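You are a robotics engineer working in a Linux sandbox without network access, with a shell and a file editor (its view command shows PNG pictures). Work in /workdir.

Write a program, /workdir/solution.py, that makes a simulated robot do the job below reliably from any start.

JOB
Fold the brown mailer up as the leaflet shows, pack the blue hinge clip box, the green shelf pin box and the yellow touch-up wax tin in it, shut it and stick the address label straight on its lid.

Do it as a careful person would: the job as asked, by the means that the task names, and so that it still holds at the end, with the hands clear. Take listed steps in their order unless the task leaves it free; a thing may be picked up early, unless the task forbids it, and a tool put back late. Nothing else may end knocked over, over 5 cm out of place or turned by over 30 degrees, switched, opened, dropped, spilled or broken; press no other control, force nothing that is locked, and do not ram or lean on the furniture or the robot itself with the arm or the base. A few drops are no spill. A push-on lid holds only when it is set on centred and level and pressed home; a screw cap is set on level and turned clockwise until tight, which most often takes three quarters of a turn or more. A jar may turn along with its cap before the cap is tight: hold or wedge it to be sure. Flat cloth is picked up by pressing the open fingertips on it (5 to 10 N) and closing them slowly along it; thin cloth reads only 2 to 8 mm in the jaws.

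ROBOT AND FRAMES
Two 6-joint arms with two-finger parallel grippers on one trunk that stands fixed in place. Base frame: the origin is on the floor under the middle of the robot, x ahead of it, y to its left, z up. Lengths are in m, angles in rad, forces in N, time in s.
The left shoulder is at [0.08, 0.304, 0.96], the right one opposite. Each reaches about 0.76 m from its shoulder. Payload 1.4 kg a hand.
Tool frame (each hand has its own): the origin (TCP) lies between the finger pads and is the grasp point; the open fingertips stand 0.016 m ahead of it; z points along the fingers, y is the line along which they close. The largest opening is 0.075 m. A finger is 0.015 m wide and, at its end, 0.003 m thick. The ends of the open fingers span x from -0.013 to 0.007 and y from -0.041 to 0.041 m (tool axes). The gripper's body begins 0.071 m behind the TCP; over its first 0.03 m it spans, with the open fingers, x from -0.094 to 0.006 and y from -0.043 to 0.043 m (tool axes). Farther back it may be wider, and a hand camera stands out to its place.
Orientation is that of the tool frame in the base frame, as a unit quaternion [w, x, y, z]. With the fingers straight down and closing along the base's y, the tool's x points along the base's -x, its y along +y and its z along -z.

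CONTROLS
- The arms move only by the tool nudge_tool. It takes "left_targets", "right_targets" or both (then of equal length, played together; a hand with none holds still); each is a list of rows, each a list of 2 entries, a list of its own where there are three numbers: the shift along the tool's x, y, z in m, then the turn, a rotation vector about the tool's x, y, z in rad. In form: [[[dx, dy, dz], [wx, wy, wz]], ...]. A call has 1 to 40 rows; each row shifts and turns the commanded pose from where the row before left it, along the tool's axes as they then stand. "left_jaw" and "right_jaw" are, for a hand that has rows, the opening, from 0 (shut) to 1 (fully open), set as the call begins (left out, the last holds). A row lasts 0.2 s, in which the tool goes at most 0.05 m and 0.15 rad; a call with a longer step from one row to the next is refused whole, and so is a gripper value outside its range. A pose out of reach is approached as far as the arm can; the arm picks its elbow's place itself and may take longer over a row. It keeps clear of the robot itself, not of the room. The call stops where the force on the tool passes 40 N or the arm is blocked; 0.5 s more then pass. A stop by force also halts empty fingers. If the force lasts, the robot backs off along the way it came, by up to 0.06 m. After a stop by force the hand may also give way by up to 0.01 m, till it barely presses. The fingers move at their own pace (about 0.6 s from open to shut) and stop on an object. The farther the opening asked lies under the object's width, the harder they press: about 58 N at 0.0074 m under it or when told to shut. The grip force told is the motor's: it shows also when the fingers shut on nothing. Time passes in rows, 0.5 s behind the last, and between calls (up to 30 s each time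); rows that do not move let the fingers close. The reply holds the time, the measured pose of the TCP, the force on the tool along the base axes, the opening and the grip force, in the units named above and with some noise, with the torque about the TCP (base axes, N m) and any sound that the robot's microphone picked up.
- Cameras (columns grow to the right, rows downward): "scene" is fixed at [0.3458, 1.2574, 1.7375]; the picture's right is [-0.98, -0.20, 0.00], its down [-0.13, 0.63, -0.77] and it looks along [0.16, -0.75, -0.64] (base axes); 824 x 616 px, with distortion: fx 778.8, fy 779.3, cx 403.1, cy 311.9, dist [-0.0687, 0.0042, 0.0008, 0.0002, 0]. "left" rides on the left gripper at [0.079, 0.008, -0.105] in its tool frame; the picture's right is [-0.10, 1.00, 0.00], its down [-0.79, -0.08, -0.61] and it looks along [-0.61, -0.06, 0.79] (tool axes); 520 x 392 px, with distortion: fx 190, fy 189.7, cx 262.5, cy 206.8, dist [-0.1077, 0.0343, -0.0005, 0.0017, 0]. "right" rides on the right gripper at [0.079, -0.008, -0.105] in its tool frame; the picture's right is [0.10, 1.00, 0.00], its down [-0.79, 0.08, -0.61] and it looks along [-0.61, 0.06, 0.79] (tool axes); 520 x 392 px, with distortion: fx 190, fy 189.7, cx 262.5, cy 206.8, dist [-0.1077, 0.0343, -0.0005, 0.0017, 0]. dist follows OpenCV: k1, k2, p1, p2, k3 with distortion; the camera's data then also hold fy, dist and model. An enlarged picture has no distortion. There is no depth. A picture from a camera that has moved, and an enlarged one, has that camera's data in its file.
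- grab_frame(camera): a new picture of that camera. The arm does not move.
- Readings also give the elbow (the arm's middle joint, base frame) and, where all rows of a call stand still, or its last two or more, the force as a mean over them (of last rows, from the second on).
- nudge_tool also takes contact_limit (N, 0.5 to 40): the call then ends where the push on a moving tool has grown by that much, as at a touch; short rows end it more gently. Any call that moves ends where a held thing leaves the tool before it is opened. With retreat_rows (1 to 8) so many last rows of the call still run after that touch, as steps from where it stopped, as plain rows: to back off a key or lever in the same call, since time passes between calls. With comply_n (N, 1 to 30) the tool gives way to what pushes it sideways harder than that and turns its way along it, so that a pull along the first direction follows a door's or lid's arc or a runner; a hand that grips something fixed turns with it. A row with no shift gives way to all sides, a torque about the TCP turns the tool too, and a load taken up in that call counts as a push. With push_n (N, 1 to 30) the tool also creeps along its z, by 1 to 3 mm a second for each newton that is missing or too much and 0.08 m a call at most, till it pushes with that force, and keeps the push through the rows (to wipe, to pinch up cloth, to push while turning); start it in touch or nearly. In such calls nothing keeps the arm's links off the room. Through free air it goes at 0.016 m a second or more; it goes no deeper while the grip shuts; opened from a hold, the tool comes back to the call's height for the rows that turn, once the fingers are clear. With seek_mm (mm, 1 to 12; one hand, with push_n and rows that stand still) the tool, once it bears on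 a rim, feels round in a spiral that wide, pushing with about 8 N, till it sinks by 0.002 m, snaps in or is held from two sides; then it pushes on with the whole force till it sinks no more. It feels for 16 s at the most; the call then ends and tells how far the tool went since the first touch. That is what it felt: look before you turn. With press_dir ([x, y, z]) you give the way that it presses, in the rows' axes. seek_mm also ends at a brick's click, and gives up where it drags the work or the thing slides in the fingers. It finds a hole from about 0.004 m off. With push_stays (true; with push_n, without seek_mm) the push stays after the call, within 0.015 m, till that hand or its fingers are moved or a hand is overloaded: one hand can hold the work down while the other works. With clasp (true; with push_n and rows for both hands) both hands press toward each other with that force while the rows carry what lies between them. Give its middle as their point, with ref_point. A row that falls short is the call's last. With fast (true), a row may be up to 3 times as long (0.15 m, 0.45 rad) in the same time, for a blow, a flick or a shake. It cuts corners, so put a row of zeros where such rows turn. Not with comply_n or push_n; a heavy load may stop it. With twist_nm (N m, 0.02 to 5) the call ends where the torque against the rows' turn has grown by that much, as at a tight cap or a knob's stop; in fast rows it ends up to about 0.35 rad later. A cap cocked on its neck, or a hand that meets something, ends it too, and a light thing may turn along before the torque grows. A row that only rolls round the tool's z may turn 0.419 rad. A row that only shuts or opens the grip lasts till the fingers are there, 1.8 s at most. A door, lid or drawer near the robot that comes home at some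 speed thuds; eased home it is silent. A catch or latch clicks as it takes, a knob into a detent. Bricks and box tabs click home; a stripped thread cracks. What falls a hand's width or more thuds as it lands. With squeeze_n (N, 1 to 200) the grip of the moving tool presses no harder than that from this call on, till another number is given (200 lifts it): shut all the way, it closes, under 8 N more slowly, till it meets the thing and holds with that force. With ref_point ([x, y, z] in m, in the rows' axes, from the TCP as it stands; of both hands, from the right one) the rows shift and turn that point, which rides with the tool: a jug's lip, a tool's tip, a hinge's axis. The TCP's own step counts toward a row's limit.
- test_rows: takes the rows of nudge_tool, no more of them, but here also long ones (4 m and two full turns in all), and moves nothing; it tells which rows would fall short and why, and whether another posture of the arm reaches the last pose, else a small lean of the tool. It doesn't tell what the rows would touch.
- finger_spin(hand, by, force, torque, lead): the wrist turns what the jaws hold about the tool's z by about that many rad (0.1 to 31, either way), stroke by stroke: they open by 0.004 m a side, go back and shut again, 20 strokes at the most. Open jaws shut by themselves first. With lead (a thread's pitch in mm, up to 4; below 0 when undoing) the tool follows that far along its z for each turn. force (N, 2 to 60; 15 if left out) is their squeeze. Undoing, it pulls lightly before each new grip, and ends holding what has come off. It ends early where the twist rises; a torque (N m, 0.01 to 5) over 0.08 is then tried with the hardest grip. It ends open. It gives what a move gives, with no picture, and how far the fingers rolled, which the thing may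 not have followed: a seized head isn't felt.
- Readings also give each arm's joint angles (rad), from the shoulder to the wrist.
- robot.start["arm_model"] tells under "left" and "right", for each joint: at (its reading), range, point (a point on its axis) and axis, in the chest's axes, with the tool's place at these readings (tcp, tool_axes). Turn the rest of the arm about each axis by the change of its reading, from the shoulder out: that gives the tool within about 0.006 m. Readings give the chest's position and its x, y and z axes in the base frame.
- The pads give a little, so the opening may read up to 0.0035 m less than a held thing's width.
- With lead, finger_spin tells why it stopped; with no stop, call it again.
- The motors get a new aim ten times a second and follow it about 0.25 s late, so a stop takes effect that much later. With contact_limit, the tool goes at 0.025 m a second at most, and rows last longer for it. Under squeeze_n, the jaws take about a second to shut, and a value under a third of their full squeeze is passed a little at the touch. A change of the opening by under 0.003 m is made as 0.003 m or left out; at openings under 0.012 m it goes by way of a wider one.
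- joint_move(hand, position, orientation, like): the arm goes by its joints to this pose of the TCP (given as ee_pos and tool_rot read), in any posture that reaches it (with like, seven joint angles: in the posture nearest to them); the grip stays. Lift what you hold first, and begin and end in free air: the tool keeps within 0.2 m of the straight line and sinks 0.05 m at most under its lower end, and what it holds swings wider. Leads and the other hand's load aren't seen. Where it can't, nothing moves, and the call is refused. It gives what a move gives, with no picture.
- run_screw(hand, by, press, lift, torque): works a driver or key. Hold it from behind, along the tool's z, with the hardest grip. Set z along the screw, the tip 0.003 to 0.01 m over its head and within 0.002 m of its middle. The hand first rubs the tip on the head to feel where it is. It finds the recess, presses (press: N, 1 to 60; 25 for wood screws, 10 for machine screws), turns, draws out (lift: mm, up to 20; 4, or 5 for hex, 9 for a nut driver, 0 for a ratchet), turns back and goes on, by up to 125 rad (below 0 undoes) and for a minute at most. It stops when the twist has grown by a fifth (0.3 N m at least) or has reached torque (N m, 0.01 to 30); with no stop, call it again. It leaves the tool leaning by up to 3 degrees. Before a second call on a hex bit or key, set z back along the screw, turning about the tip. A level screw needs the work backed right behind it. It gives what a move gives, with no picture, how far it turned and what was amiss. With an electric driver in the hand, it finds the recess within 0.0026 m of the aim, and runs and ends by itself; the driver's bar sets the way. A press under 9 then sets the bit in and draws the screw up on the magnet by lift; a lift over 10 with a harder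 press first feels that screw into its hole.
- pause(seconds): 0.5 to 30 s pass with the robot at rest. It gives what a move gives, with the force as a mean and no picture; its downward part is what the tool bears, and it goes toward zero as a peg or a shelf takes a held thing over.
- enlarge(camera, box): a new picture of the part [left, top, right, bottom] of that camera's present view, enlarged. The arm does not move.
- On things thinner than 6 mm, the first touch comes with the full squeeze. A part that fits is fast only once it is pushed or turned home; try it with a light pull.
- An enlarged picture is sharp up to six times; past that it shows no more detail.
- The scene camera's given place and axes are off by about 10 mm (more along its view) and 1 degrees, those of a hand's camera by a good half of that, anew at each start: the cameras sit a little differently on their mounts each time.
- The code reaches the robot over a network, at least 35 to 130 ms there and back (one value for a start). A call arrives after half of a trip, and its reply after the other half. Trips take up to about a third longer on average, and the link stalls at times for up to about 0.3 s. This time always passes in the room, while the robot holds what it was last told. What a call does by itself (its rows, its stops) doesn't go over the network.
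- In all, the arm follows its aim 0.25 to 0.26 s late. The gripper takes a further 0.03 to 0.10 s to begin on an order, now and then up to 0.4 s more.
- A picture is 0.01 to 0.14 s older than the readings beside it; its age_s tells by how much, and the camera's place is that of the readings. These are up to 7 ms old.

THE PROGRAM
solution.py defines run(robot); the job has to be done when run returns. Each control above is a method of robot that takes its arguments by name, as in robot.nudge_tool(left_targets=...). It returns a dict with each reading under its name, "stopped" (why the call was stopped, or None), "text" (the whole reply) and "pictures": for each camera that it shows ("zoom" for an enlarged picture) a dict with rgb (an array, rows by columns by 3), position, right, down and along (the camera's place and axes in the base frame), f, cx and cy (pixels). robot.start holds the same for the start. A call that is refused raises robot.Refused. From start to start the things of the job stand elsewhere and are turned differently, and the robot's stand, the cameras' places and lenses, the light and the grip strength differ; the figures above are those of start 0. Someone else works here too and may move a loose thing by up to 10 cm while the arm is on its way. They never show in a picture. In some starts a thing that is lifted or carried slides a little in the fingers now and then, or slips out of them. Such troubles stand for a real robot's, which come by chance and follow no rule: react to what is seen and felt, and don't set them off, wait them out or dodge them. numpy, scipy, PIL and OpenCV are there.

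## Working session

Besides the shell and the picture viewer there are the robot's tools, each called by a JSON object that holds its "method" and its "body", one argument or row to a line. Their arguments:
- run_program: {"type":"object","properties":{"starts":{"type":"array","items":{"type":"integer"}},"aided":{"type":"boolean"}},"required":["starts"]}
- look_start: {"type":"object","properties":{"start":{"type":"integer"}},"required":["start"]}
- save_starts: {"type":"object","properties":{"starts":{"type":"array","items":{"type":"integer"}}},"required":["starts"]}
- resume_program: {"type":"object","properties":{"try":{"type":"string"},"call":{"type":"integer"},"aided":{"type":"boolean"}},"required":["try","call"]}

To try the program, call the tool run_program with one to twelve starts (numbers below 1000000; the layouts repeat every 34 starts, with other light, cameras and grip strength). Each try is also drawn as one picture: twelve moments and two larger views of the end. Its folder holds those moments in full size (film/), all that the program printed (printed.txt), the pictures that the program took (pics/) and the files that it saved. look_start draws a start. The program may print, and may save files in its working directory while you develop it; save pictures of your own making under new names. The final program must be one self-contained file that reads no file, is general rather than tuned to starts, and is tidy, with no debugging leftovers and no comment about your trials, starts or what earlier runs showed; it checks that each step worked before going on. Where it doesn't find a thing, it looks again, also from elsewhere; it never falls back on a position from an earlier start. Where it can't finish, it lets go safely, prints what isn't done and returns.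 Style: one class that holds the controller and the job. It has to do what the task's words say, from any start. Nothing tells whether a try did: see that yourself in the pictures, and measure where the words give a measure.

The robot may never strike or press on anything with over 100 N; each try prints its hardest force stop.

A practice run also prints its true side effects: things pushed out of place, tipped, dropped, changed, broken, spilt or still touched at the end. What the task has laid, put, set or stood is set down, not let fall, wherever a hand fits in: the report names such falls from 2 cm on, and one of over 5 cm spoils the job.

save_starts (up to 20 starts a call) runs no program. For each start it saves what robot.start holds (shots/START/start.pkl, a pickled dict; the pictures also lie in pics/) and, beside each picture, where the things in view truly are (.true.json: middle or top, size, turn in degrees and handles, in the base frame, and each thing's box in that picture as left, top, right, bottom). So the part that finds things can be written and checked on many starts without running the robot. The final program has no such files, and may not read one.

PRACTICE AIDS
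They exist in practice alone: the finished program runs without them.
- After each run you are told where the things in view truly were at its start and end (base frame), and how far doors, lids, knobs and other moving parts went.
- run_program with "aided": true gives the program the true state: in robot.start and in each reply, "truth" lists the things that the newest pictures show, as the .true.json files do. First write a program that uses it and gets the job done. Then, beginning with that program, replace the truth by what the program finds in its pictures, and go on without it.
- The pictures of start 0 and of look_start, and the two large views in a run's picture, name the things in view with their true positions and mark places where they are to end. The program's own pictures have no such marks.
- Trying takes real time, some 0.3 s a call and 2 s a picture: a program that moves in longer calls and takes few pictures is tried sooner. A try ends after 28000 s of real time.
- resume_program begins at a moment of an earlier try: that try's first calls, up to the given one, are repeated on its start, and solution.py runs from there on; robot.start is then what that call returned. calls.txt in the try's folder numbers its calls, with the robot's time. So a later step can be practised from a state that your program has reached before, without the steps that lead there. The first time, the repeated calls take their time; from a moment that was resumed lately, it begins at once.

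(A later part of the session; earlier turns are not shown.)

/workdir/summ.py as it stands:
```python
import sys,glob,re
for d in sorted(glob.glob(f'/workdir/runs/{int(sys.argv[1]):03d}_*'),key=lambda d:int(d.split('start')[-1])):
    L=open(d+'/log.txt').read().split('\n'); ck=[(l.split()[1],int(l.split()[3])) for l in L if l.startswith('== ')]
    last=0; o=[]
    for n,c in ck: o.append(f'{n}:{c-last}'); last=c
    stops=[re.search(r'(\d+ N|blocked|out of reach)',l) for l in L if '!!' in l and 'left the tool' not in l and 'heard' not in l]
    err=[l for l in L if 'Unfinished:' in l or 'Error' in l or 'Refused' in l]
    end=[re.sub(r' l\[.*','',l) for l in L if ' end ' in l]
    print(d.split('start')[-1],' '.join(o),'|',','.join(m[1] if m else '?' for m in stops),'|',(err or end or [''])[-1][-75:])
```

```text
truly, parts that move: brown mailer right front ear turns from 90 (shut) to 0 (open) degrees: -0 at the start, -27.9 to 161.8 on the way, 89.5 at the end; brown mailer front wall turns from 90 (shut) to 0 (open) degrees: 0 at the start, 0 to 146.7 on the way, 89.3 at the end; brown mailer right outer wall turns from 90 (shut) to 0 (open) degrees: -0 at the start, -0 to 91.9 on the way, 89.6 at the end; brown mailer right wall top turns from 90 (shut) to 0 (open) degrees: 0 at the start, -0.2 to 84.1 on the way, 81.5 at the end; brown mailer left inner wall turns from 90 (shut) to 0 (open) degrees: 0 at the start, 0 to 129 on the way, 99.6 at the end; brown mailer right inner wall turns from 90 (shut) to 0 (open) degrees: 0 at the start, -0.1 to 112.3 on the way, 97.7 at the end; brown mailer left wall top turns from 90 (shut) to 0 (open) degrees: 0 at the start, 0 to 80.9 on the way, 79.6 at the end; brown mailer left front ear turns from 90 (shut) to 0 (open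) degrees: -0 at the start, -27.9 to 172 on the way, 89.5 at the end
ok 609 The mailer is folded, packed, shut and labelled.

start 25: the program ran to its end; ended at 1136 s after 660 calls; force stops 1, the hardest at 40 N; side effects: none; picture: runs/096_start25/film.png
truly, at the start (base frame, m): brown mailer middle [0.411, 0.0, 0.741], turned -70.0 degrees; blue hinge clip box middle [0.379, 0.345, 0.749], turned -170.0 degrees; brown mailer inside top [0.415, 0.001, 0.743], turned -70.0 degrees; green shelf pin box middle [0.616, 0.361, 0.748], turned 20.0 degrees; yellow touch-up wax tin middle [0.503, 0.251, 0.748], turned -27.0 degrees; address label middle [0.526, -0.27, 0.815], turned -99.0 degrees; brown mailer left inner wall middle [0.346, 0.181, 0.741], turned to 0.0 degrees (shut 90.0, open 0.0); brown mailer left wall top middle [0.357, 0.151, 0.741], turned to 0.0 degrees (shut 90.0, open 0.0); brown mailer left outer wall middle [0.368, 0.12, 0.741], turned to -0.0 degrees (shut 90.0, open 0.0); brown mailer left back ear middle [0.449, 0.14, 0.741], turned to 0.0 degrees (shut 90.0, open 0.0); brown mailer left front ear middle [0.292, 0.084, 0.741], turned to -0.0 degrees (shut 90.0, open 0.0); brown mailer left lid wing middle [0.534, 0.159, 0.741], turned to 0.0 degrees (shut 90.0, open 0.0); brown mailer back wall middle [0.491, 0.028, 0.741], turned to -0.0 degrees (shut 90.0, open 0.0); label feeder middle [0.568, -0.277, 0.777], turned -99.0 degrees; brown mailer right front ear middle [0.373, -0.141, 0.741], turned to -0.0 degrees (shut 90.0, open 0.0); brown mailer front wall middle [0.331, -0.029, 0.741], turned to 0.0 degrees (shut 90.0, open 0.0)
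truly, at the end (base frame, m): address label middle [0.454, -0.037, 0.8], turned -89.0 degrees; brown mailer right wall top middle [0.458, -0.112, 0.801], turned to 81.0 degrees (shut 90.0, open 0.0); brown mailer left wall top middle [0.454, 0.078, 0.801], turned to 80.7 degrees (shut 90.0, open 0.0); brown mailer right outer wall middle [0.458, -0.115, 0.771], turned to 89.6 degrees (shut 90.0, open 0.0); brown mailer right inner wall middle [0.458, -0.108, 0.773], turned to 98.2 degrees (shut 90.0, open 0.0); brown mailer right lid wing middle [0.459, -0.102, 0.777], turned to 94.1 degrees (shut 90.0, open 0.0); brown mailer left outer wall middle [0.453, 0.082, 0.771], turned to 89.6 degrees (shut 90.0, open 0.0); label feeder middle [0.568, -0.277, 0.777], turned -99.0 degrees; brown mailer left lid wing middle [0.454, 0.07, 0.777], turned to 90.0 degrees (shut 90.0, open 0.0); brown mailer left inner wall middle [0.454, 0.075, 0.773], turned to 98.6 degrees (shut 90.0, open 0.0); brown mailer lid middle [0.456, -0.017, 0.798], turned to 91.3 degrees (shut 90.0, open 0.0); brown mailer front wall middle [0.4, -0.018, 0.771], turned to 89.3 degrees (shut 90.0, open 0.0); brown mailer back wall middle [0.511, -0.015, 0.771], turned to 91.1 degrees (shut 90.0, open 0.0); leaflet middle [0.819, 0.307, 0.873], turned -102.0 degrees
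truly, parts that move: brown mailer left inner wall turns from 90 (shut) to 0 (open) degrees: 0 at the start, 0 to 110.2 on the way, 98.6 at the end; brown mailer left wall top turns from 90 (shut) to 0 (open) degrees: 0 at the start, 0 to 99.3 on the way, 80.7 at the end; brown mailer left outer wall turns from 90 (shut) to 0 (open) degrees: -0 at the start, -0 to 90.4 on the way, 89.6 at the end; brown mailer left back ear turns from 90 (shut) to 0 (open) degrees: 0 at the start, -30.4 to 162.3 on the way, 89.5 at the end; brown mailer left front ear turns from 90 (shut) to 0 (open) degrees: -0 at the start, -36.9 to 162.4 on the way, 89.5 at the end; brown mailer left lid wing turns from 90 (shut) to 0 (open) degrees: 0 at the start, -62 to 163.3 on the way, 90 at the end; brown mailer back wall turns from 90 (shut) to 0 (open) degrees: -0 at the start, -0 to 147.3 on the way, 91.1 at the end; brown mailer right front ear turns from 90 (shut) to 0 (open) degrees: -0 at the start, -36.4 to 164.2 on the way, 89.5 at the end
ok 660 The mailer is folded, packed, shut and labelled.

start 26: the program ran to its end; ended at 1108 s after 595 calls; force stops 0; side effects: none; picture: runs/096_start26/film.png
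truly, at the start (base frame, m): brown mailer middle [0.457, 0.189, 0.741], turned -105.0 degrees; blue hinge clip box middle [0.485, 0.461, 0.749], turned 78.0 degrees; brown mailer inside top [0.461, 0.188, 0.743], turned -105.0 degrees; green shelf pin box middle [0.631, 0.352, 0.748], turned -111.0 degrees; yellow touch-up wax tin middle [0.574, 0.478, 0.748], turned 36.0 degrees; address label middle [0.634, -0.223, 0.815], turned -94.0 degrees; brown mailer right front ear middle [0.346, 0.095, 0.741], turned to -0.0 degrees (shut 90.0, open 0.0); brown mailer right inner wall middle [0.409, 0.002, 0.741], turned to 0.0 degrees (shut 90.0, open 0.0); brown mailer right wall top middle [0.417, 0.034, 0.741], turned to 0.0 degrees (shut 90.0, open 0.0); brown mailer right outer wall middle [0.425, 0.065, 0.741], turned to -0.0 degrees (shut 90.0, open 0.0); brown mailer left front ear middle [0.406, 0.326, 0.741], turned to -0.0 degrees (shut 90.0, open 0.0); brown mailer front wall middle [0.375, 0.211, 0.741], turned to 0.0 degrees (shut 90.0, open 0.0); brown mailer left outer wall middle [0.49, 0.313, 0.741], turned to -0.0 degrees (shut 90.0, open 0.0); brown mailer right back ear middle [0.508, 0.053, 0.741], turned to 0.0 degrees (shut 90.0, open 0.0); brown mailer left wall top middle [0.498, 0.345, 0.741], turned to 0.0 degrees (shut 90.0, open 0.0); brown mailer left inner wall middle [0.506, 0.376, 0.741], turned to 0.0 degrees (shut 90.0, open 0.0)
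truly, at the end (base frame, m): address label middle [0.438, -0.027, 0.8], turned -86.0 degrees; brown mailer right wall top middle [0.444, -0.103, 0.801], turned to 78.5 degrees (shut 90.0, open 0.0); brown mailer left wall top middle [0.43, 0.087, 0.801], turned to 81.0 degrees (shut 90.0, open 0.0); brown mailer right outer wall middle [0.444, -0.106, 0.771], turned to 89.6 degrees (shut 90.0, open 0.0); brown mailer right inner wall middle [0.444, -0.099, 0.773], turned to 100.7 degrees (shut 90.0, open 0.0); brown mailer left outer wall middle [0.43, 0.09, 0.771], turned to 89.6 degrees (shut 90.0, open 0.0); brown mailer left inner wall middle [0.43, 0.083, 0.773], turned to 98.2 degrees (shut 90.0, open 0.0); brown mailer left lid wing middle [0.431, 0.078, 0.777], turned to 91.6 degrees (shut 90.0, open 0.0); brown mailer lid middle [0.437, -0.008, 0.798], turned to 91.3 degrees (shut 90.0, open 0.0); brown mailer front wall middle [0.381, -0.012, 0.771], turned to 89.2 degrees (shut 90.0, open 0.0); brown mailer tuck flap middle [0.384, -0.012, 0.77], turned to 88.3 degrees (shut 90.0, open 0.0); label feeder middle [0.677, -0.226, 0.777], turned -94.0 degrees
truly, parts that move: brown mailer right front ear turns from 90 (shut) to 0 (open) degrees: -0 at the start, -30.8 to 160.9 on the way, 89.5 at the end; brown mailer right inner wall turns from 90 (shut) to 0 (open) degrees: 0 at the start, -0.1 to 110.8 on the way, 100.7 at the end; brown mailer right wall top turns from 90 (shut) to 0 (open) degrees: 0 at the start, 0 to 87.1 on the way, 78.5 at the end; brown mailer right outer wall turns from 90 (shut) to 0 (open) degrees: -0 at the start, -0 to 90.8 on the way, 89.6 at the end; brown mailer left front ear turns from 90 (shut) to 0 (open) degrees: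 -0 at the start, -31.1 to 158.8 on the way, 89.5 at the end; brown mailer front wall turns from 90 (shut) to 0 (open) degrees: 0 at the start, 0 to 147.5 on the way, 89.2 at the end; brown mailer left outer wall turns from 90 (shut) to 0 (open) degrees: -0 at the start, -0 to 90.4 on the way, 89.6 at the end; brown mailer right back ear turns from 90 (shut) to 0 (open) degrees: 0 at the start, -14.3 to 172 on the way, 89.5 at the end
ok 595 The mailer is folded, packed, shut and labelled.

start 27: the program ran to its end; ended at 1251 s after 732 calls; force stops 0; side effects: none; picture: runs/096_start27/film.png
truly, at the start (base frame, m): brown mailer middle [0.376, -0.008, 0.741], turned -115.0 degrees; blue hinge clip box middle [0.255, 0.378, 0.749], turned -150.0 degrees; brown mailer inside top [0.38, -0.01, 0.743], turned -115.0 degrees; green shelf pin box middle [0.409, 0.402, 0.748], turned 162.0 degrees; yellow touch-up wax tin middle [0.297, 0.261, 0.748], turned -42.0 degrees; address label middle [0.412, -0.392, 0.815], turned -55.0 degrees; brown mailer right front ear middle [0.25, -0.081, 0.741], turned to -0.0 degrees (shut 90.0, open 0.0); brown mailer left front ear middle [0.351, 0.136, 0.741], turned to -0.0 degrees (shut 90.0, open 0.0); brown mailer right outer wall middle [0.323, -0.124, 0.741], turned to -0.0 degrees (shut 90.0, open 0.0); brown mailer front wall middle [0.3, 0.028, 0.741], turned to 0.0 degrees (shut 90.0, open 0.0); brown mailer right wall top middle [0.309, -0.154, 0.741], turned to 0.0 degrees (shut 90.0, open 0.0); brown mailer right inner wall middle [0.295, -0.183, 0.741], turned to 0.0 degrees (shut 90.0, open 0.0); brown mailer left inner wall middle [0.457, 0.167, 0.741], turned to 0.0 degrees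 (shut 90.0, open 0.0); brown mailer left wall top middle [0.444, 0.138, 0.741], turned to 0.0 degrees (shut 90.0, open 0.0); brown mailer left outer wall middle [0.43, 0.108, 0.741], turned to -0.0 degrees (shut 90.0, open 0.0); brown mailer right back ear middle [0.402, -0.151, 0.741], turned to 0.0 degrees (shut 90.0, open 0.0)
truly, at the end (base frame, m): address label middle [0.46, -0.017, 0.8], turned -70.0 degrees; brown mailer right wall top middle [0.482, -0.095, 0.801], turned to 79.8 degrees (shut 90.0, open 0.0); brown mailer left wall top middle [0.419, 0.085, 0.801], turned to 81.6 degrees (shut 90.0, open 0.0); brown mailer right outer wall middle [0.483, -0.098, 0.771], turned to 89.6 degrees (shut 90.0, open 0.0); brown mailer right inner wall middle [0.481, -0.091, 0.773], turned to 99.4 degrees (shut 90.0, open 0.0); brown mailer left outer wall middle [0.418, 0.088, 0.771], turned to 89.6 degrees (shut 90.0, open 0.0); brown mailer left inner wall middle [0.421, 0.081, 0.773], turned to 97.6 degrees (shut 90.0, open 0.0); brown mailer left lid wing middle [0.423, 0.077, 0.777], turned to 92.4 degrees (shut 90.0, open 0.0); label feeder middle [0.447, -0.367, 0.777], turned -55.0 degrees; brown mailer lid middle [0.451, -0.005, 0.798], turned to 91.2 degrees (shut 90.0, open 0.0); brown mailer front wall middle [0.398, -0.023, 0.771], turned to 89.2 degrees (shut 90.0, open 0.0); leaflet middle [0.64, 0.34, 0.873], turned -81.0 degrees
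truly, parts that move: brown mailer right front ear turns from 90 (shut) to 0 (open) degrees: -0 at the start, -26.8 to 160.7 on the way, 89.5 at the end; brown mailer left front ear turns from 90 (shut) to 0 (open) degrees: -0 at the start, -27.2 to 172 on the way, 89.5 at the end; brown mailer right outer wall turns from 90 (shut) to 0 (open) degrees: -0 at the start, -0 to 91.2 on the way, 89.6 at the end; brown mailer front wall turns from 90 (shut) to 0 (open) degrees: 0 at the start, 0 to 145.9 on the way, 89.2 at the end; brown mailer right wall top turns from 90 (shut) to 0 (open) degrees: 0 at the start, -1.5 to 82 on the way, 79.8 at the end; brown mailer right inner wall turns from 90 (shut) to 0 (open) degrees: 0 at the start, -0.2 to 111 on the way, 99.4 at the end; brown mailer left inner wall turns from 90 (shut) to 0 (open) degrees: 0 at the start, -0.1 to 108 on the way, 97.6 at the end; brown mailer left wall top turns from 90 (shut) to 0 (open) degrees: 0 at the start, 0 to 93.4 on the way, 81.6 at the end
ok 732 The mailer is folded, packed, shut and labelled.

start 28: the program ran to its end; ended at 1139 s after 616 calls; force stops 0; side effects: none; picture: runs/096_start28/film.png
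truly, at the start (base frame, m): brown mailer middle [0.401, -0.054, 0.741], turned -101.0 degrees; blue hinge clip box middle [0.355, 0.276, 0.749], turned 5.0 degrees; brown mailer inside top [0.405, -0.055, 0.743], turned -101.0 degrees; green shelf pin box middle [0.547, 0.373, 0.748], turned -63.0 degrees; yellow touch-up wax tin middle [0.52, 0.214, 0.748], turned 33.0 degrees; address label middle [0.403, -0.402, 0.815], turned -64.0 degrees; brown mailer front wall middle [0.318, -0.038, 0.741], turned to 0.0 degrees (shut 90.0, open 0.0); brown mailer right front ear middle [0.296, -0.155, 0.741], turned to -0.0 degrees (shut 90.0, open 0.0); brown mailer right outer wall middle [0.377, -0.18, 0.741], turned to -0.0 degrees (shut 90.0, open 0.0); brown mailer right wall top middle [0.37, -0.212, 0.741], turned to 0.0 degrees (shut 90.0, open 0.0); brown mailer left front ear middle [0.342, 0.079, 0.741], turned to -0.0 degrees (shut 90.0, open 0.0); brown mailer back wall middle [0.485, -0.071, 0.741], turned to -0.0 degrees (shut 90.0, open 0.0); brown mailer right inner wall middle [0.364, -0.244, 0.741], turned to 0.0 degrees (shut 90.0, open 0.0); brown mailer right back ear middle [0.46, -0.187, 0.741], turned to 0.0 degrees (shut 90.0, open 0.0); brown mailer left outer wall middle [0.426, 0.071, 0.741], turned to -0.0 degrees (shut 90.0, open 0.0); brown mailer left wall top middle [0.432, 0.104, 0.741], turned to 0.0 degrees (shut 90.0, open 0.0)
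truly, at the end (base frame, m): address label middle [0.449, -0.037, 0.8], turned -69.0 degrees; brown mailer right wall top middle [0.478, -0.11, 0.801], turned to 81.8 degrees (shut 90.0, open 0.0); brown mailer left wall top middle [0.413, 0.069, 0.801], turned to 81.2 degrees (shut 90.0, open 0.0); brown mailer right outer wall middle [0.479, -0.113, 0.771], turned to 89.6 degrees (shut 90.0, open 0.0); brown mailer right lid wing middle [0.475, -0.102, 0.777], turned to 90.8 degrees (shut 90.0, open 0.0); brown mailer right inner wall middle [0.476, -0.106, 0.772], turned to 97.4 degrees (shut 90.0, open 0.0); brown mailer left outer wall middle [0.412, 0.072, 0.771], turned to 89.6 degrees (shut 90.0, open 0.0); brown mailer left inner wall middle [0.414, 0.066, 0.773], turned to 98.0 degrees (shut 90.0, open 0.0); brown mailer left lid wing middle [0.417, 0.06, 0.777], turned to 95.9 degrees (shut 90.0, open 0.0); label feeder middle [0.442, -0.384, 0.777], turned -64.0 degrees; brown mailer lid middle [0.446, -0.02, 0.798], turned to 91.3 degrees (shut 90.0, open 0.0); brown mailer front wall middle [0.393, -0.039, 0.771], turned to 89.3 degrees (shut 90.0, open 0.0)
truly, parts that move: brown mailer front wall turns from 90 (shut) to 0 (open) degrees: 0 at the start, 0 to 149.4 on the way, 89.3 at the end; brown mailer right front ear turns from 90 (shut) to 0 (open) degrees: -0 at the start, -39 to 172 on the way, 89.5 at the end; brown mailer right outer wall turns from 90 (shut) to 0 (open) degrees: -0 at the start, -0 to 92.3 on the way, 89.6 at the end; brown mailer right wall top turns from 90 (shut) to 0 (open) degrees: 0 at the start, 0 to 84.5 on the way, 81.8 at the end; brown mailer left front ear turns from 90 (shut) to 0 (open) degrees: -0 at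 the start, -39.1 to 166.7 on the way, 89.5 at the end; brown mailer back wall turns from 90 (shut) to 0 (open) degrees: -0 at the start, -0 to 147.3 on the way, 91.2 at the end; brown mailer right inner wall turns from 90 (shut) to 0 (open) degrees: 0 at the start, 0 to 114.8 on the way, 97.4 at the end; brown mailer right back ear turns from 90 (shut) to 0 (open) degrees: 0 at the start, -14.2 to 150.4 on the way, 89.5 at the end
ok 616 The mailer is folded, packed, shut and labelled.

start 29: the program ran to its end; ended at 1165 s after 644 calls; force stops 0; side effects: none; picture: runs/096_start29/film.png
truly, at the start (base frame, m): brown mailer middle [0.465, 0.016, 0.741], turned -99.0 degrees; blue hinge clip box middle [0.428, 0.357, 0.749], turned -170.0 degrees; brown mailer inside top [0.469, 0.015, 0.743], turned -99.0 degrees; green shelf pin box middle [0.651, 0.292, 0.748], turned 142.0 degrees; yellow touch-up wax tin middle [0.533, 0.382, 0.748], turned 103.0 degrees; address label middle [0.515, -0.344, 0.815], turned -60.0 degrees; brown mailer right front ear middle [0.365, -0.09, 0.741], turned to -0.0 degrees (shut 90.0, open 0.0); brown mailer front wall middle [0.381, 0.029, 0.741], turned to 0.0 degrees (shut 90.0, open 0.0); brown mailer right outer wall middle [0.446, -0.11, 0.741], turned to -0.0 degrees (shut 90.0, open 0.0); brown mailer right wall top middle [0.441, -0.143, 0.741], turned to 0.0 degrees (shut 90.0, open 0.0); brown mailer right inner wall middle [0.436, -0.175, 0.741], turned to 0.0 degrees (shut 90.0, open 0.0); brown mailer left front ear middle [0.4, 0.147, 0.741], turned to -0.0 degrees (shut 90.0, open 0.0); brown mailer left inner wall middle [0.494, 0.207, 0.741], turned to 0.0 degrees (shut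 90.0, open 0.0); brown mailer left wall top middle [0.489, 0.175, 0.741], turned to 0.0 degrees (shut 90.0, open 0.0); brown mailer left outer wall middle [0.484, 0.143, 0.741], turned to -0.0 degrees (shut 90.0, open 0.0); brown mailer right back ear middle [0.53, -0.114, 0.741], turned to 0.0 degrees (shut 90.0, open 0.0)
truly, at the end (base frame, m): address label middle [0.457, -0.034, 0.8], turned -69.0 degrees; brown mailer right wall top middle [0.482, -0.109, 0.801], turned to 79.6 degrees (shut 90.0, open 0.0); brown mailer left wall top middle [0.411, 0.067, 0.801], turned to 81.2 degrees (shut 90.0, open 0.0); label feeder middle [0.552, -0.322, 0.777], turned -60.0 degrees; brown mailer right outer wall middle [0.483, -0.112, 0.771], turned to 89.6 degrees (shut 90.0, open 0.0); brown mailer right inner wall middle [0.481, -0.106, 0.773], turned to 99.5 degrees (shut 90.0, open 0.0); brown mailer left outer wall middle [0.41, 0.07, 0.771], turned to 89.6 degrees (shut 90.0, open 0.0); brown mailer left inner wall middle [0.412, 0.064, 0.773], turned to 98.0 degrees (shut 90.0, open 0.0); brown mailer left lid wing middle [0.415, 0.059, 0.777], turned to 93.7 degrees (shut 90.0, open 0.0); brown mailer lid middle [0.447, -0.021, 0.798], turned to 91.2 degrees (shut 90.0, open 0.0); brown mailer front wall middle [0.395, -0.042, 0.771], turned to 89.2 degrees (shut 90.0, open 0.0); brown mailer tuck flap middle [0.397, -0.041, 0.77], turned to 88.4 degrees (shut 90.0, open 0.0); brown mailer back wall middle [0.497, 0.0, 0.771], turned to 91.3 degrees (shut 90.0, open 0.0)
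truly, parts that move: brown mailer right front ear turns from 90 (shut) to 0 (open) degrees: -0 at the start, -22.7 to 160.1 on the way, 89.5 at the end; brown mailer front wall turns from 90 (shut) to 0 (open) degrees: 0 at the start, 0 to 144.4 on the way, 89.2 at the end; brown mailer right outer wall turns from 90 (shut) to 0 (open) degrees: -0 at the start, -0 to 91.9 on the way, 89.6 at the end; brown mailer right wall top turns from 90 (shut) to 0 (open) degrees: 0 at the start, 0 to 80.9 on the way, 79.6 at the end; brown mailer right inner wall turns from 90 (shut) to 0 (open) degrees: 0 at the start, -0.1 to 111.5 on the way, 99.5 at the end; brown mailer left front ear turns from 90 (shut) to 0 (open) degrees: -0 at the start, -23.1 to 172 on the way, 89.5 at the end; brown mailer left inner wall turns from 90 (shut) to 0 (open) degrees: 0 at the start, -0.1 to 110.6 on the way, 98 at the end; brown mailer left wall top turns from 90 (shut) to 0 (open) degrees: 0 at the start, 0 to 91.4 on the way, 81.2 at the end
ok 644 The mailer is folded, packed, shut and labelled.

start 30: the program ran to its end; ended at 1062 s after 565 calls; force stops 1, the hardest at 40 N; side effects: none; picture: runs/096_start30/film.png
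truly, at the start (base frame, m): brown mailer middle [0.384, 0.005, 0.741], turned -91.0 degrees; blue hinge clip box middle [0.622, 0.304, 0.749], turned -120.0 degrees; brown mailer inside top [0.388, 0.005, 0.743], turned -91.0 degrees; green shelf pin box middle [0.424, 0.417, 0.748], turned -22.0 degrees; yellow touch-up wax tin middle [0.523, 0.319, 0.748], turned -141.0 degrees; address label middle [0.372, -0.323, 0.815], turned -106.0 degrees; label feeder middle [0.414, -0.335, 0.777], turned -106.0 degrees; brown mailer right inner wall middle [0.38, -0.188, 0.741], turned to 0.0 degrees (shut 90.0, open 0.0); brown mailer right wall top middle [0.381, -0.156, 0.741], turned to 0.0 degrees (shut 90.0, open 0.0); brown mailer right front ear middle [0.298, -0.113, 0.741], turned to -0.0 degrees (shut 90.0, open 0.0); brown mailer right outer wall middle [0.381, -0.123, 0.741], turned to -0.0 degrees (shut 90.0, open 0.0); brown mailer right back ear middle [0.465, -0.116, 0.741], turned to 0.0 degrees (shut 90.0, open 0.0); brown mailer left inner wall middle [0.387, 0.198, 0.741], turned to 0.0 degrees (shut 90.0, open 0.0); brown mailer left wall top middle [0.386, 0.166, 0.741], turned to 0.0 degrees (shut 90.0, open 0.0); brown mailer right lid wing middle [0.551, -0.107, 0.741], turned to 0.0 degrees (shut 90.0, open 0.0)
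truly, at the end (base frame, m): address label middle [0.437, -0.034, 0.8], turned -85.0 degrees; brown mailer right wall top middle [0.445, -0.107, 0.801], turned to 78.7 degrees (shut 90.0, open 0.0); brown mailer left wall top middle [0.43, 0.083, 0.801], turned to 80.9 degrees (shut 90.0, open 0.0); label feeder middle [0.414, -0.335, 0.777], turned -106.0 degrees; brown mailer right outer wall middle [0.445, -0.11, 0.771], turned to 89.6 degrees (shut 90.0, open 0.0); brown mailer right inner wall middle [0.444, -0.103, 0.773], turned to 100.5 degrees (shut 90.0, open 0.0); brown mailer left outer wall middle [0.43, 0.086, 0.771], turned to 89.6 degrees (shut 90.0, open 0.0); brown mailer left lid wing middle [0.431, 0.075, 0.777], turned to 90.2 degrees (shut 90.0, open 0.0); brown mailer left inner wall middle [0.43, 0.079, 0.773], turned to 98.3 degrees (shut 90.0, open 0.0); brown mailer lid middle [0.438, -0.012, 0.798], turned to 91.3 degrees (shut 90.0, open 0.0); brown mailer front wall middle [0.381, -0.016, 0.771], turned to 89.3 degrees (shut 90.0, open 0.0); brown mailer back wall middle [0.492, -0.008, 0.771], turned to 91.2 degrees (shut 90.0, open 0.0); leaflet middle [0.826, 0.327, 0.873], turned -83.0 degrees
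truly, parts that move: brown mailer right inner wall turns from 90 (shut) to 0 (open) degrees: 0 at the start, 0 to 111.3 on the way, 100.5 at the end; brown mailer right wall top turns from 90 (shut) to 0 (open) degrees: 0 at the start, 0 to 81.9 on the way, 78.7 at the end; brown mailer right front ear turns from 90 (shut) to 0 (open) degrees: -0 at the start, -34.3 to 167.2 on the way, 89.5 at the end; brown mailer right outer wall turns from 90 (shut) to 0 (open) degrees: -0 at the start, -0 to 91.5 on the way, 89.6 at the end; brown mailer right back ear turns from 90 (shut) to 0 (open) degrees: 0 at the start, -13.7 to 158.9 on the way, 89.5 at the end; brown mailer left inner wall turns from 90 (shut) to 0 (open) degrees: 0 at the start, 0 to 129.4 on the way, 98.3 at the end; brown mailer left wall top turns from 90 (shut) to 0 (open) degrees: 0 at the start, 0 to 82.1 on the way, 80.9 at the end; brown mailer right lid wing turns from 90 (shut) to 0 (open) degrees: 0 at the start, -1.5 to 165.5 on the way, 90.3 at the end
ok 565 The mailer is folded, packed, shut and labelled.

start 31: the program ran to its end; ended at 1206 s after 666 calls; force stops 1, the hardest at 40 N; side effects: none; picture: runs/096_start31/film.png
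truly, at the start (base frame, m): brown mailer middle [0.483, 0.141, 0.741], turned -88.0 degrees; blue hinge clip box middle [0.429, 0.468, 0.749], turned 103.0 degrees; brown mailer inside top [0.487, 0.141, 0.743], turned -88.0 degrees; green shelf pin box middle [0.543, 0.506, 0.748], turned -175.0 degrees; yellow touch-up wax tin middle [0.662, 0.352, 0.748], turned 97.0 degrees; address label middle [0.485, -0.26, 0.815], turned -56.0 degrees; brown mailer right front ear middle [0.404, 0.018, 0.741], turned to -0.0 degrees (shut 90.0, open 0.0); brown mailer front wall middle [0.398, 0.137, 0.741], turned to 0.0 degrees (shut 90.0, open 0.0); brown mailer right outer wall middle [0.488, 0.013, 0.741], turned to -0.0 degrees (shut 90.0, open 0.0); brown mailer right wall top middle [0.489, -0.02, 0.741], turned to 0.0 degrees (shut 90.0, open 0.0); brown mailer right inner wall middle [0.49, -0.052, 0.741], turned to 0.0 degrees (shut 90.0, open 0.0); brown mailer left front ear middle [0.395, 0.257, 0.741], turned to -0.0 degrees (shut 90.0, open 0.0); brown mailer right back ear middle [0.571, 0.024, 0.741], turned to 0.0 degrees (shut 90.0, open 0.0); brown mailer back wall middle [0.568, 0.144, 0.741], turned to -0.0 degrees (shut 90.0, open 0.0); brown mailer left outer wall middle [0.478, 0.268, 0.741], turned to -0.0 degrees (shut 90.0, open 0.0); label feeder middle [0.521, -0.236, 0.777], turned -56.0 degrees
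truly, at the end (base frame, m): address label middle [0.46, 0.009, 0.8], turned -67.0 degrees; label feeder middle [0.521, -0.236, 0.777], turned -56.0 degrees; brown mailer right wall top middle [0.489, -0.062, 0.801], turned to 78.6 degrees (shut 90.0, open 0.0); brown mailer left wall top middle [0.413, 0.113, 0.801], turned to 81.3 degrees (shut 90.0, open 0.0); brown mailer right outer wall middle [0.49, -0.065, 0.771], turned to 89.6 degrees (shut 90.0, open 0.0); brown mailer right inner wall middle [0.487, -0.058, 0.773], turned to 100.6 degrees (shut 90.0, open 0.0); brown mailer left outer wall middle [0.412, 0.116, 0.771], turned to 89.6 degrees (shut 90.0, open 0.0); brown mailer left lid wing middle [0.418, 0.105, 0.777], turned to 92.0 degrees (shut 90.0, open 0.0); brown mailer left inner wall middle [0.415, 0.109, 0.773], turned to 98.0 degrees (shut 90.0, open 0.0); brown mailer lid middle [0.451, 0.026, 0.798], turned to 91.3 degrees (shut 90.0, open 0.0); brown mailer front wall middle [0.4, 0.003, 0.771], turned to 89.3 degrees (shut 90.0, open 0.0); brown mailer back wall middle [0.502, 0.047, 0.771], turned to 91.1 degrees (shut 90.0, open 0.0)
truly, parts that move: brown mailer right front ear turns from 90 (shut) to 0 (open) degrees: -0 at the start, -34.4 to 168.4 on the way, 89.5 at the end; brown mailer front wall turns from 90 (shut) to 0 (open) degrees: 0 at the start, 0 to 148.3 on the way, 89.3 at the end; brown mailer right outer wall turns from 90 (shut) to 0 (open) degrees: -0 at the start, -0 to 90.7 on the way, 89.6 at the end; brown mailer right wall top turns from 90 (shut) to 0 (open) degrees: 0 at the start, -0.9 to 81.6 on the way, 78.6 at the end; brown mailer right inner wall turns from 90 (shut) to 0 (open) degrees: 0 at the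 start, -0.1 to 124.5 on the way, 100.6 at the end; brown mailer left front ear turns from 90 (shut) to 0 (open) degrees: -0 at the start, -34.5 to 161 on the way, 89.5 at the end; brown mailer right back ear turns from 90 (shut) to 0 (open) degrees: 0 at the start, -13.3 to 172 on the way, 89.5 at the end; brown mailer back wall turns from 90 (shut) to 0 (open) degrees: -0 at the start, -0 to 146.7 on the way, 91.1 at the end
ok 666 The mailer is folded, packed, shut and labelled.

start 32: the program ran to its end; ended at 1048 s after 578 calls; force stops 0; side effects: none; picture: runs/096_start32/film.png
truly, at the start (base frame, m): brown mailer middle [0.418, -0.009, 0.741], turned -96.0 degrees; blue hinge clip box middle [0.505, 0.387, 0.749], turned 174.0 degrees; brown mailer inside top [0.422, -0.01, 0.743], turned -96.0 degrees; green shelf pin box middle [0.487, 0.286, 0.748], turned 15.0 degrees; yellow touch-up wax tin middle [0.572, 0.26, 0.748], turned -102.0 degrees; address label middle [0.525, -0.321, 0.815], turned -111.0 degrees; brown mailer left front ear middle [0.347, 0.118, 0.741], turned to -0.0 degrees (shut 90.0, open 0.0); brown mailer left inner wall middle [0.438, 0.183, 0.741], turned to 0.0 degrees (shut 90.0, open 0.0); brown mailer left wall top middle [0.434, 0.151, 0.741], turned to 0.0 degrees (shut 90.0, open 0.0); brown mailer right inner wall middle [0.399, -0.202, 0.741], turned to 0.0 degrees (shut 90.0, open 0.0); brown mailer left outer wall middle [0.431, 0.118, 0.741], turned to -0.0 degrees (shut 90.0, open 0.0); label feeder middle [0.565, -0.336, 0.777], turned -111.0 degrees; brown mailer right wall top middle [0.403, -0.17, 0.741], turned to 0.0 degrees (shut 90.0, open 0.0); brown mailer right front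 ear middle [0.323, -0.12, 0.741], turned to -0.0 degrees (shut 90.0, open 0.0); brown mailer front wall middle [0.334, -0.001, 0.741], turned to 0.0 degrees (shut 90.0, open 0.0); brown mailer left back ear middle [0.513, 0.101, 0.741], turned to 0.0 degrees (shut 90.0, open 0.0)
truly, at the end (base frame, m): address label middle [0.433, -0.026, 0.8], turned -91.0 degrees; brown mailer right wall top middle [0.436, -0.104, 0.801], turned to 83.5 degrees (shut 90.0, open 0.0); brown mailer left wall top middle [0.438, 0.087, 0.801], turned to 82.3 degrees (shut 90.0, open 0.0); brown mailer right outer wall middle [0.436, -0.107, 0.771], turned to 89.6 degrees (shut 90.0, open 0.0); brown mailer right inner wall middle [0.436, -0.1, 0.772], turned to 95.8 degrees (shut 90.0, open 0.0); brown mailer left outer wall middle [0.438, 0.09, 0.771], turned to 89.6 degrees (shut 90.0, open 0.0); brown mailer right lid wing middle [0.437, -0.093, 0.777], turned to 95.5 degrees (shut 90.0, open 0.0); brown mailer left lid wing middle [0.438, 0.079, 0.777], turned to 89.0 degrees (shut 90.0, open 0.0); brown mailer left inner wall middle [0.438, 0.083, 0.772], turned to 97.0 degrees (shut 90.0, open 0.0); label feeder middle [0.565, -0.336, 0.777], turned -111.0 degrees; brown mailer lid middle [0.437, -0.009, 0.798], turned to 91.3 degrees (shut 90.0, open 0.0); brown mailer front wall middle [0.381, -0.008, 0.771], turned to 89.3 degrees (shut 90.0, open 0.0); brown mailer tuck flap middle [0.384, -0.008, 0.77], turned to 88.3 degrees (shut 90.0, open 0.0); leaflet middle [0.817, 0.316, 0.873], turned -90.0 degrees
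truly, parts that move: brown mailer left front ear turns from 90 (shut) to 0 (open) degrees: -0 at the start, -31 to 167.4 on the way, 89.5 at the end; brown mailer left inner wall turns from 90 (shut) to 0 (open) degrees: 0 at the start, 0 to 110.4 on the way, 97 at the end; brown mailer left wall top turns from 90 (shut) to 0 (open) degrees: 0 at the start, -1.4 to 91.5 on the way, 82.3 at the end; brown mailer right inner wall turns from 90 (shut) to 0 (open) degrees: 0 at the start, 0 to 113.1 on the way, 95.8 at the end; brown mailer left outer wall turns from 90 (shut) to 0 (open) degrees: -0 at the start, -0 to 90.5 on the way, 89.6 at the end; brown mailer right wall top turns from 90 (shut) to 0 (open) degrees: 0 at the start, 0 to 84.9 on the way, 83.5 at the end; brown mailer right front ear turns from 90 (shut) to 0 (open) degrees: -0 at the start, -30.6 to 172 on the way, 89.5 at the end; brown mailer front wall turns from 90 (shut) to 0 (open) degrees: 0 at the start, 0 to 147.5 on the way, 89.3 at the end
ok 578 The mailer is folded, packed, shut and labelled.

start 33: the program ran to its end; ended at 1179 s after 639 calls; force stops 0; side effects: none; picture: runs/096_start33/film.png
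truly, at the start (base frame, m): brown mailer middle [0.408, 0.162, 0.741], turned -57.0 degrees; blue hinge clip box middle [0.425, 0.444, 0.749], turned -67.0 degrees; brown mailer inside top [0.412, 0.164, 0.743], turned -57.0 degrees; green shelf pin box middle [0.371, 0.539, 0.748], turned -11.0 degrees; yellow touch-up wax tin middle [0.525, 0.496, 0.748], turned 133.0 degrees; address label middle [0.473, -0.174, 0.815], turned -63.0 degrees; brown mailer front wall middle [0.337, 0.116, 0.741], turned to 0.0 degrees (shut 90.0, open 0.0); brown mailer right front ear middle [0.403, 0.016, 0.741], turned to -0.0 degrees (shut 90.0, open 0.0); brown mailer left front ear middle [0.273, 0.217, 0.741], turned to -0.0 degrees (shut 90.0, open 0.0); brown mailer right outer wall middle [0.478, 0.055, 0.741], turned to -0.0 degrees (shut 90.0, open 0.0); brown mailer right wall top middle [0.496, 0.027, 0.741], turned to 0.0 degrees (shut 90.0, open 0.0); brown mailer right inner wall middle [0.514, 0.0, 0.741], turned to 0.0 degrees (shut 90.0, open 0.0); brown mailer left outer wall middle [0.339, 0.269, 0.741], turned to -0.0 degrees (shut 90.0, open 0.0); brown mailer left wall top middle [0.321, 0.297, 0.741], turned to 0.0 degrees (shut 90.0, open 0.0); brown mailer back wall middle [0.48, 0.208, 0.741], turned to -0.0 degrees (shut 90.0, open 0.0); label feeder middle [0.512, -0.154, 0.777], turned -63.0 degrees
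truly, at the end (base frame, m): address label middle [0.449, 0.079, 0.8], turned -88.0 degrees; label feeder middle [0.512, -0.154, 0.777], turned -63.0 degrees; brown mailer left wall top middle [0.445, 0.195, 0.801], turned to 82.4 degrees (shut 90.0, open 0.0); brown mailer right wall top middle [0.453, 0.004, 0.801], turned to 83.1 degrees (shut 90.0, open 0.0); brown mailer left outer wall middle [0.445, 0.198, 0.771], turned to 89.6 degrees (shut 90.0, open 0.0); brown mailer right outer wall middle [0.453, 0.001, 0.771], turned to 89.6 degrees (shut 90.0, open 0.0); brown mailer left inner wall middle [0.446, 0.191, 0.772], turned to 96.9 degrees (shut 90.0, open 0.0); brown mailer left lid wing middle [0.446, 0.185, 0.777], turned to 94.5 degrees (shut 90.0, open 0.0); brown mailer right inner wall middle [0.453, 0.008, 0.772], turned to 96.2 degrees (shut 90.0, open 0.0); brown mailer right lid wing middle [0.453, 0.013, 0.777], turned to 92.0 degrees (shut 90.0, open 0.0); brown mailer lid middle [0.45, 0.1, 0.798], turned to 91.2 degrees (shut 90.0, open 0.0); brown mailer front wall middle [0.393, 0.097, 0.771], turned to 89.2 degrees (shut 90.0, open 0.0); leaflet middle [0.791, 0.467, 0.873], turned -82.0 degrees
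truly, parts that move: brown mailer front wall turns from 90 (shut) to 0 (open) degrees: 0 at the start, 0 to 144.6 on the way, 89.2 at the end; brown mailer right front ear turns from 90 (shut) to 0 (open) degrees: -0 at the start, -23.1 to 170.7 on the way, 89.5 at the end; brown mailer left front ear turns from 90 (shut) to 0 (open) degrees: -0 at the start, -23.7 to 158.4 on the way, 89.5 at the end; brown mailer right outer wall turns from 90 (shut) to 0 (open) degrees: -0 at the start, -0 to 92.2 on the way, 89.6 at the end; brown mailer right wall top turns from 90 (shut) to 0 (open) degrees: 0 at the start, 0 to 85 on the way, 83.1 at the end; brown mailer right inner wall turns from 90 (shut) to 0 (open) degrees: 0 at the start, -8.2 to 125.2 on the way, 96.2 at the end; brown mailer left outer wall turns from 90 (shut) to 0 (open) degrees: -0 at the start, -0 to 90.4 on the way, 89.6 at the end; brown mailer left wall top turns from 90 (shut) to 0 (open) degrees: 0 at the start, 0 to 99.2 on the way, 82.4 at the end
ok 639 The mailer is folded, packed, shut and labelled.
```

```bash
cd /workdir; python3 summ.py 96 | cut -c1-260; for s in 25 30 31; do echo "-- $s"; grep -B3 -A2 "40 N" runs/096_start$s/log.txt | cut -c1-190; done; grep -h "inbox" runs/096_*/log.txt | grep -E "inbox \[-?[0-9]{1,2} -?[0-9]{1,2} " | sed -E 's/^[0-9]+ (\w+) .*(tilt[0-9]+).*inbox/\1 \2/' | sort | uniq | awk '{printf "%s; ", $0}'
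```

```text
22 room:51 dragged:13 walls:109 ears:86 rside:67 sides:54 blue:28 green:29 yellow:33 wings:52 flaps:23 shut:25 held:41 |  | 635 end 0.24 [1 -2 0] -3 label [21 -4 60] yaw-1 tilt2 [58 62]
23 room:45 dragged:21 walls:109 ears:79 rside:55 sides:42 blue:38 green:32 yellow:62 wings:52 flaps:23 shut:19 held:15 |  | 616 end 0.27 [3 -3 0] 1 label [22 -4 60] yaw-1 tilt2 [58 62]
24 room:64 dragged:13 walls:107 ears:67 rside:72 sides:43 blue:27 green:28 yellow:31 wings:70 flaps:23 shut:28 held:12 |  | 609 end 0.28 [-4 6 0] 1 label [15 3 60] yaw-1 tilt3 [58 62]
25 room:58 dragged:32 walls:118 ears:76 rside:85 sides:54 blue:35 green:41 yellow:28 wings:52 flaps:24 shut:19 held:14 | 40 N,out of reach | 660 end 0.29 [1 -1 0] -3 label [20 -2 60] yaw0 tilt2 [58 62]
26 room:29 dragged:16 walls:99 ears:68 rside:70 sides:54 blue:32 green:30 yellow:30 wings:84 flaps:23 shut:20 held:16 |  | 595 end 0.24 [1 2 0] 1 label [19 -0 60] yaw0 tilt2 [58 62]
27 room:51 dragged:31 walls:144 ears:82 rside:55 sides:54 blue:52 green:90 yellow:29 wings:52 flaps:24 shut:20 held:24 |  | 732 end 0.26 [-6 8 0] 1 label [14 5 60] yaw1 tilt2 [58 62]
28 room:60 dragged:13 walls:99 ears:67 rside:57 sides:54 blue:29 green:30 yellow:34 wings:70 flaps:36 shut:19 held:24 |  | 616 end 0.28 [-3 -0 0] 3 label [17 -2 60] yaw1 tilt2 [58 62]
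29 room:58 dragged:16 walls:148 ears:74 rside:55 sides:55 blue:31 green:32 yellow:31 wings:52 flaps:23 shut:21 held:24 | out of reach | 644 end 0.28 [-4 7 0] -2 label [16 4 60] yaw-1 tilt2 [58 62]
30 room:45 dragged:11 walls:100 ears:77 rside:66 sides:43 blue:30 green:26 yellow:26 wings:60 flaps:23 shut:20 held:14 | 40 N | 565 end 0.27 [3 0 0] 1 label [22 -2 60] yaw1 tilt2 [58 62]
31 room:51 dragged:13 walls:102 ears:88 rside:57 sides:54 blue:30 green:35 yellow:54 wings:90 flaps:23 shut:20 held:25 | out of reach,40 N | 666 end 0.23 [-2 5 0] -2 label [18 2 60] yaw0 tilt2 [58 62]
32 room:60 dragged:11 walls:99 ears:74 rside:57 sides:54 blue:28 green:32 yellow:30 wings:52 flaps:23 shut:20 held:14 |  | 578 end 0.21 [-2 -1 0] -2 label [17 -4 60] yaw-1 tilt2 [58 62]
33 room:62 dragged:20 walls:111 ears:80 rside:58 sides:54 blue:34 green:30 yellow:36 wings:60 flaps:36 shut:20 held:14 |  | 639 end 0.26 [-1 0 0] -3 label [21 -1 60] yaw0 tilt2 [58 62]
-- 25
 70 dragged l tip[-100 23 2] err[-6 2 -1] F[-2 -0 -9] f10  dbox[4 5 1]
 70 dragged r tip[100 -23 4] err[-1 -1 1] F[-2 -4 -9] f10  dbox[4 5 1]
 73 track 0.61 n733  |  dbox[2 4 -1]
   !! 75 stopped in row 3 (right hand): the force on the tool passed its limit at 40 N (the readings are from after the stop); the commanded pose is now the measured one
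 75 dragged l tip[-102 12 2] err[0 0 0] F[-0 0 0] f2  dbox[4 6 -1]
 75 dragged r tip[102 -12 4] err[0 0 0] F[0 -0 0] f2  dbox[4 6 -1]
-- 30
 76 left l tip[-136 81 43] err[-1 1 -2] F[-0 -0 0] f19 lbe=25 dbox[-6 -0 1]
 79 track 0.59 n281 bw:-1 lbe:21 |  dbox[-8 0 1]
 88 shut 0.0026 l tip[-112 84 20] err[1 -2 -2] F[-1 -0 -0] f20 lbe=41 dbox[-7 0 2]
   !! 92 stopped in row 4 (right hand): the force on the tool passed its limit at 40 N (the readings are from after the stop); the commanded pose is now the measured one
 94 dwelt l tip[-125 66 22] err[-3 5 -4] F[1 -1 -2] f19 bw=101 lbe=-17 lw=-64 lid=13 dbox[-4 1 1]
100 track 0.57 n265 bw:54 lbe:2 | bw=54 lbe=3 lw=-36 dbox[-7 -1 2]
-- 31
133 track 0.67 n259 fw:2 lfe:17 |  dbox[-10 9 1]
142 shut 0.0023 l tip[-113 -89 22] err[1 0 0] F[-0 -0 -0] f17 lfe=42 dbox[-10 9 1]
147 dwelt l tip[-124 -64 18] err[-2 -7 -8] F[-1 0 3] f18 fw=99 lfe=-9 dbox[-9 8 2]
   !! 149 stopped in row 1 (right hand): the force on the tool passed its limit at 40 N (the readings are from after the stop); the commanded pose is now the measured one
154 track 0.70 n293 fw:57 lfe:1 | fw=57 lfe=3 dbox[-10 8 2]
156 behind l tip[-50 -102 34] err[-0 -1 -2] F[-0 -1 1] f20  dbox[-10 8 2]
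blue tilt0 [33 3 12] -90 ; blue tilt0 [35 4 12] 88 ; blue tilt0 [36 4 12] 89 ; blue tilt0 [37 0 12] 88 ; blue tilt0 [37 5 12] -90 ; blue tilt0 [37 8 12] 89 ; blue tilt0 [38 -3 12] 88 ; blue tilt0 [38 4 12] 89 ; blue tilt0 [38 6 12] 89 ; blue tilt0 [39 2 12] 88 ; blue tilt0 [39 5 12] 88 ; blue tilt0 [40 2 12] 89 ; green tilt0 [-25 29 11] 2 ; green tilt0 [-26 30 11] 0 ; green tilt0 [-27 22 11] 0 ; green tilt0 [-27 28 11] 0 ; green tilt0 [-27 32 11] 0 ; green tilt0 [-28 19 11] 0 ; green tilt0 [-28 31 11] 0 ; green tilt0 [-29 28 11] -1 ; green tilt0 [-29 30 11] -1 ; green tilt0 [-29 32 11] 0 ; green tilt0 [-30 22 11] 0 ; yellow tilt0 [-26 -17 11] 3 ; yellow tilt0 [-26 -17 11] 87 ; yellow tilt0 [-28 -18 11] -46 ; yellow tilt0 [-28 -18 11] -52 ; yellow tilt0 [-28 -18 11] -87 ; yellow tilt0 [-29 -16 11] 69 ; yellow tilt0 [-29 -19 11] 1 ; yellow tilt0 [-30 -22 11] -74 ; yellow tilt0 [-30 -23 11] 19 ; yellow tilt0 [-31 -17 11] -7 ; yellow tilt0 [-31 -20 11] -53 ; yellow tilt22 [-30 -23 19] -84 ; 
```

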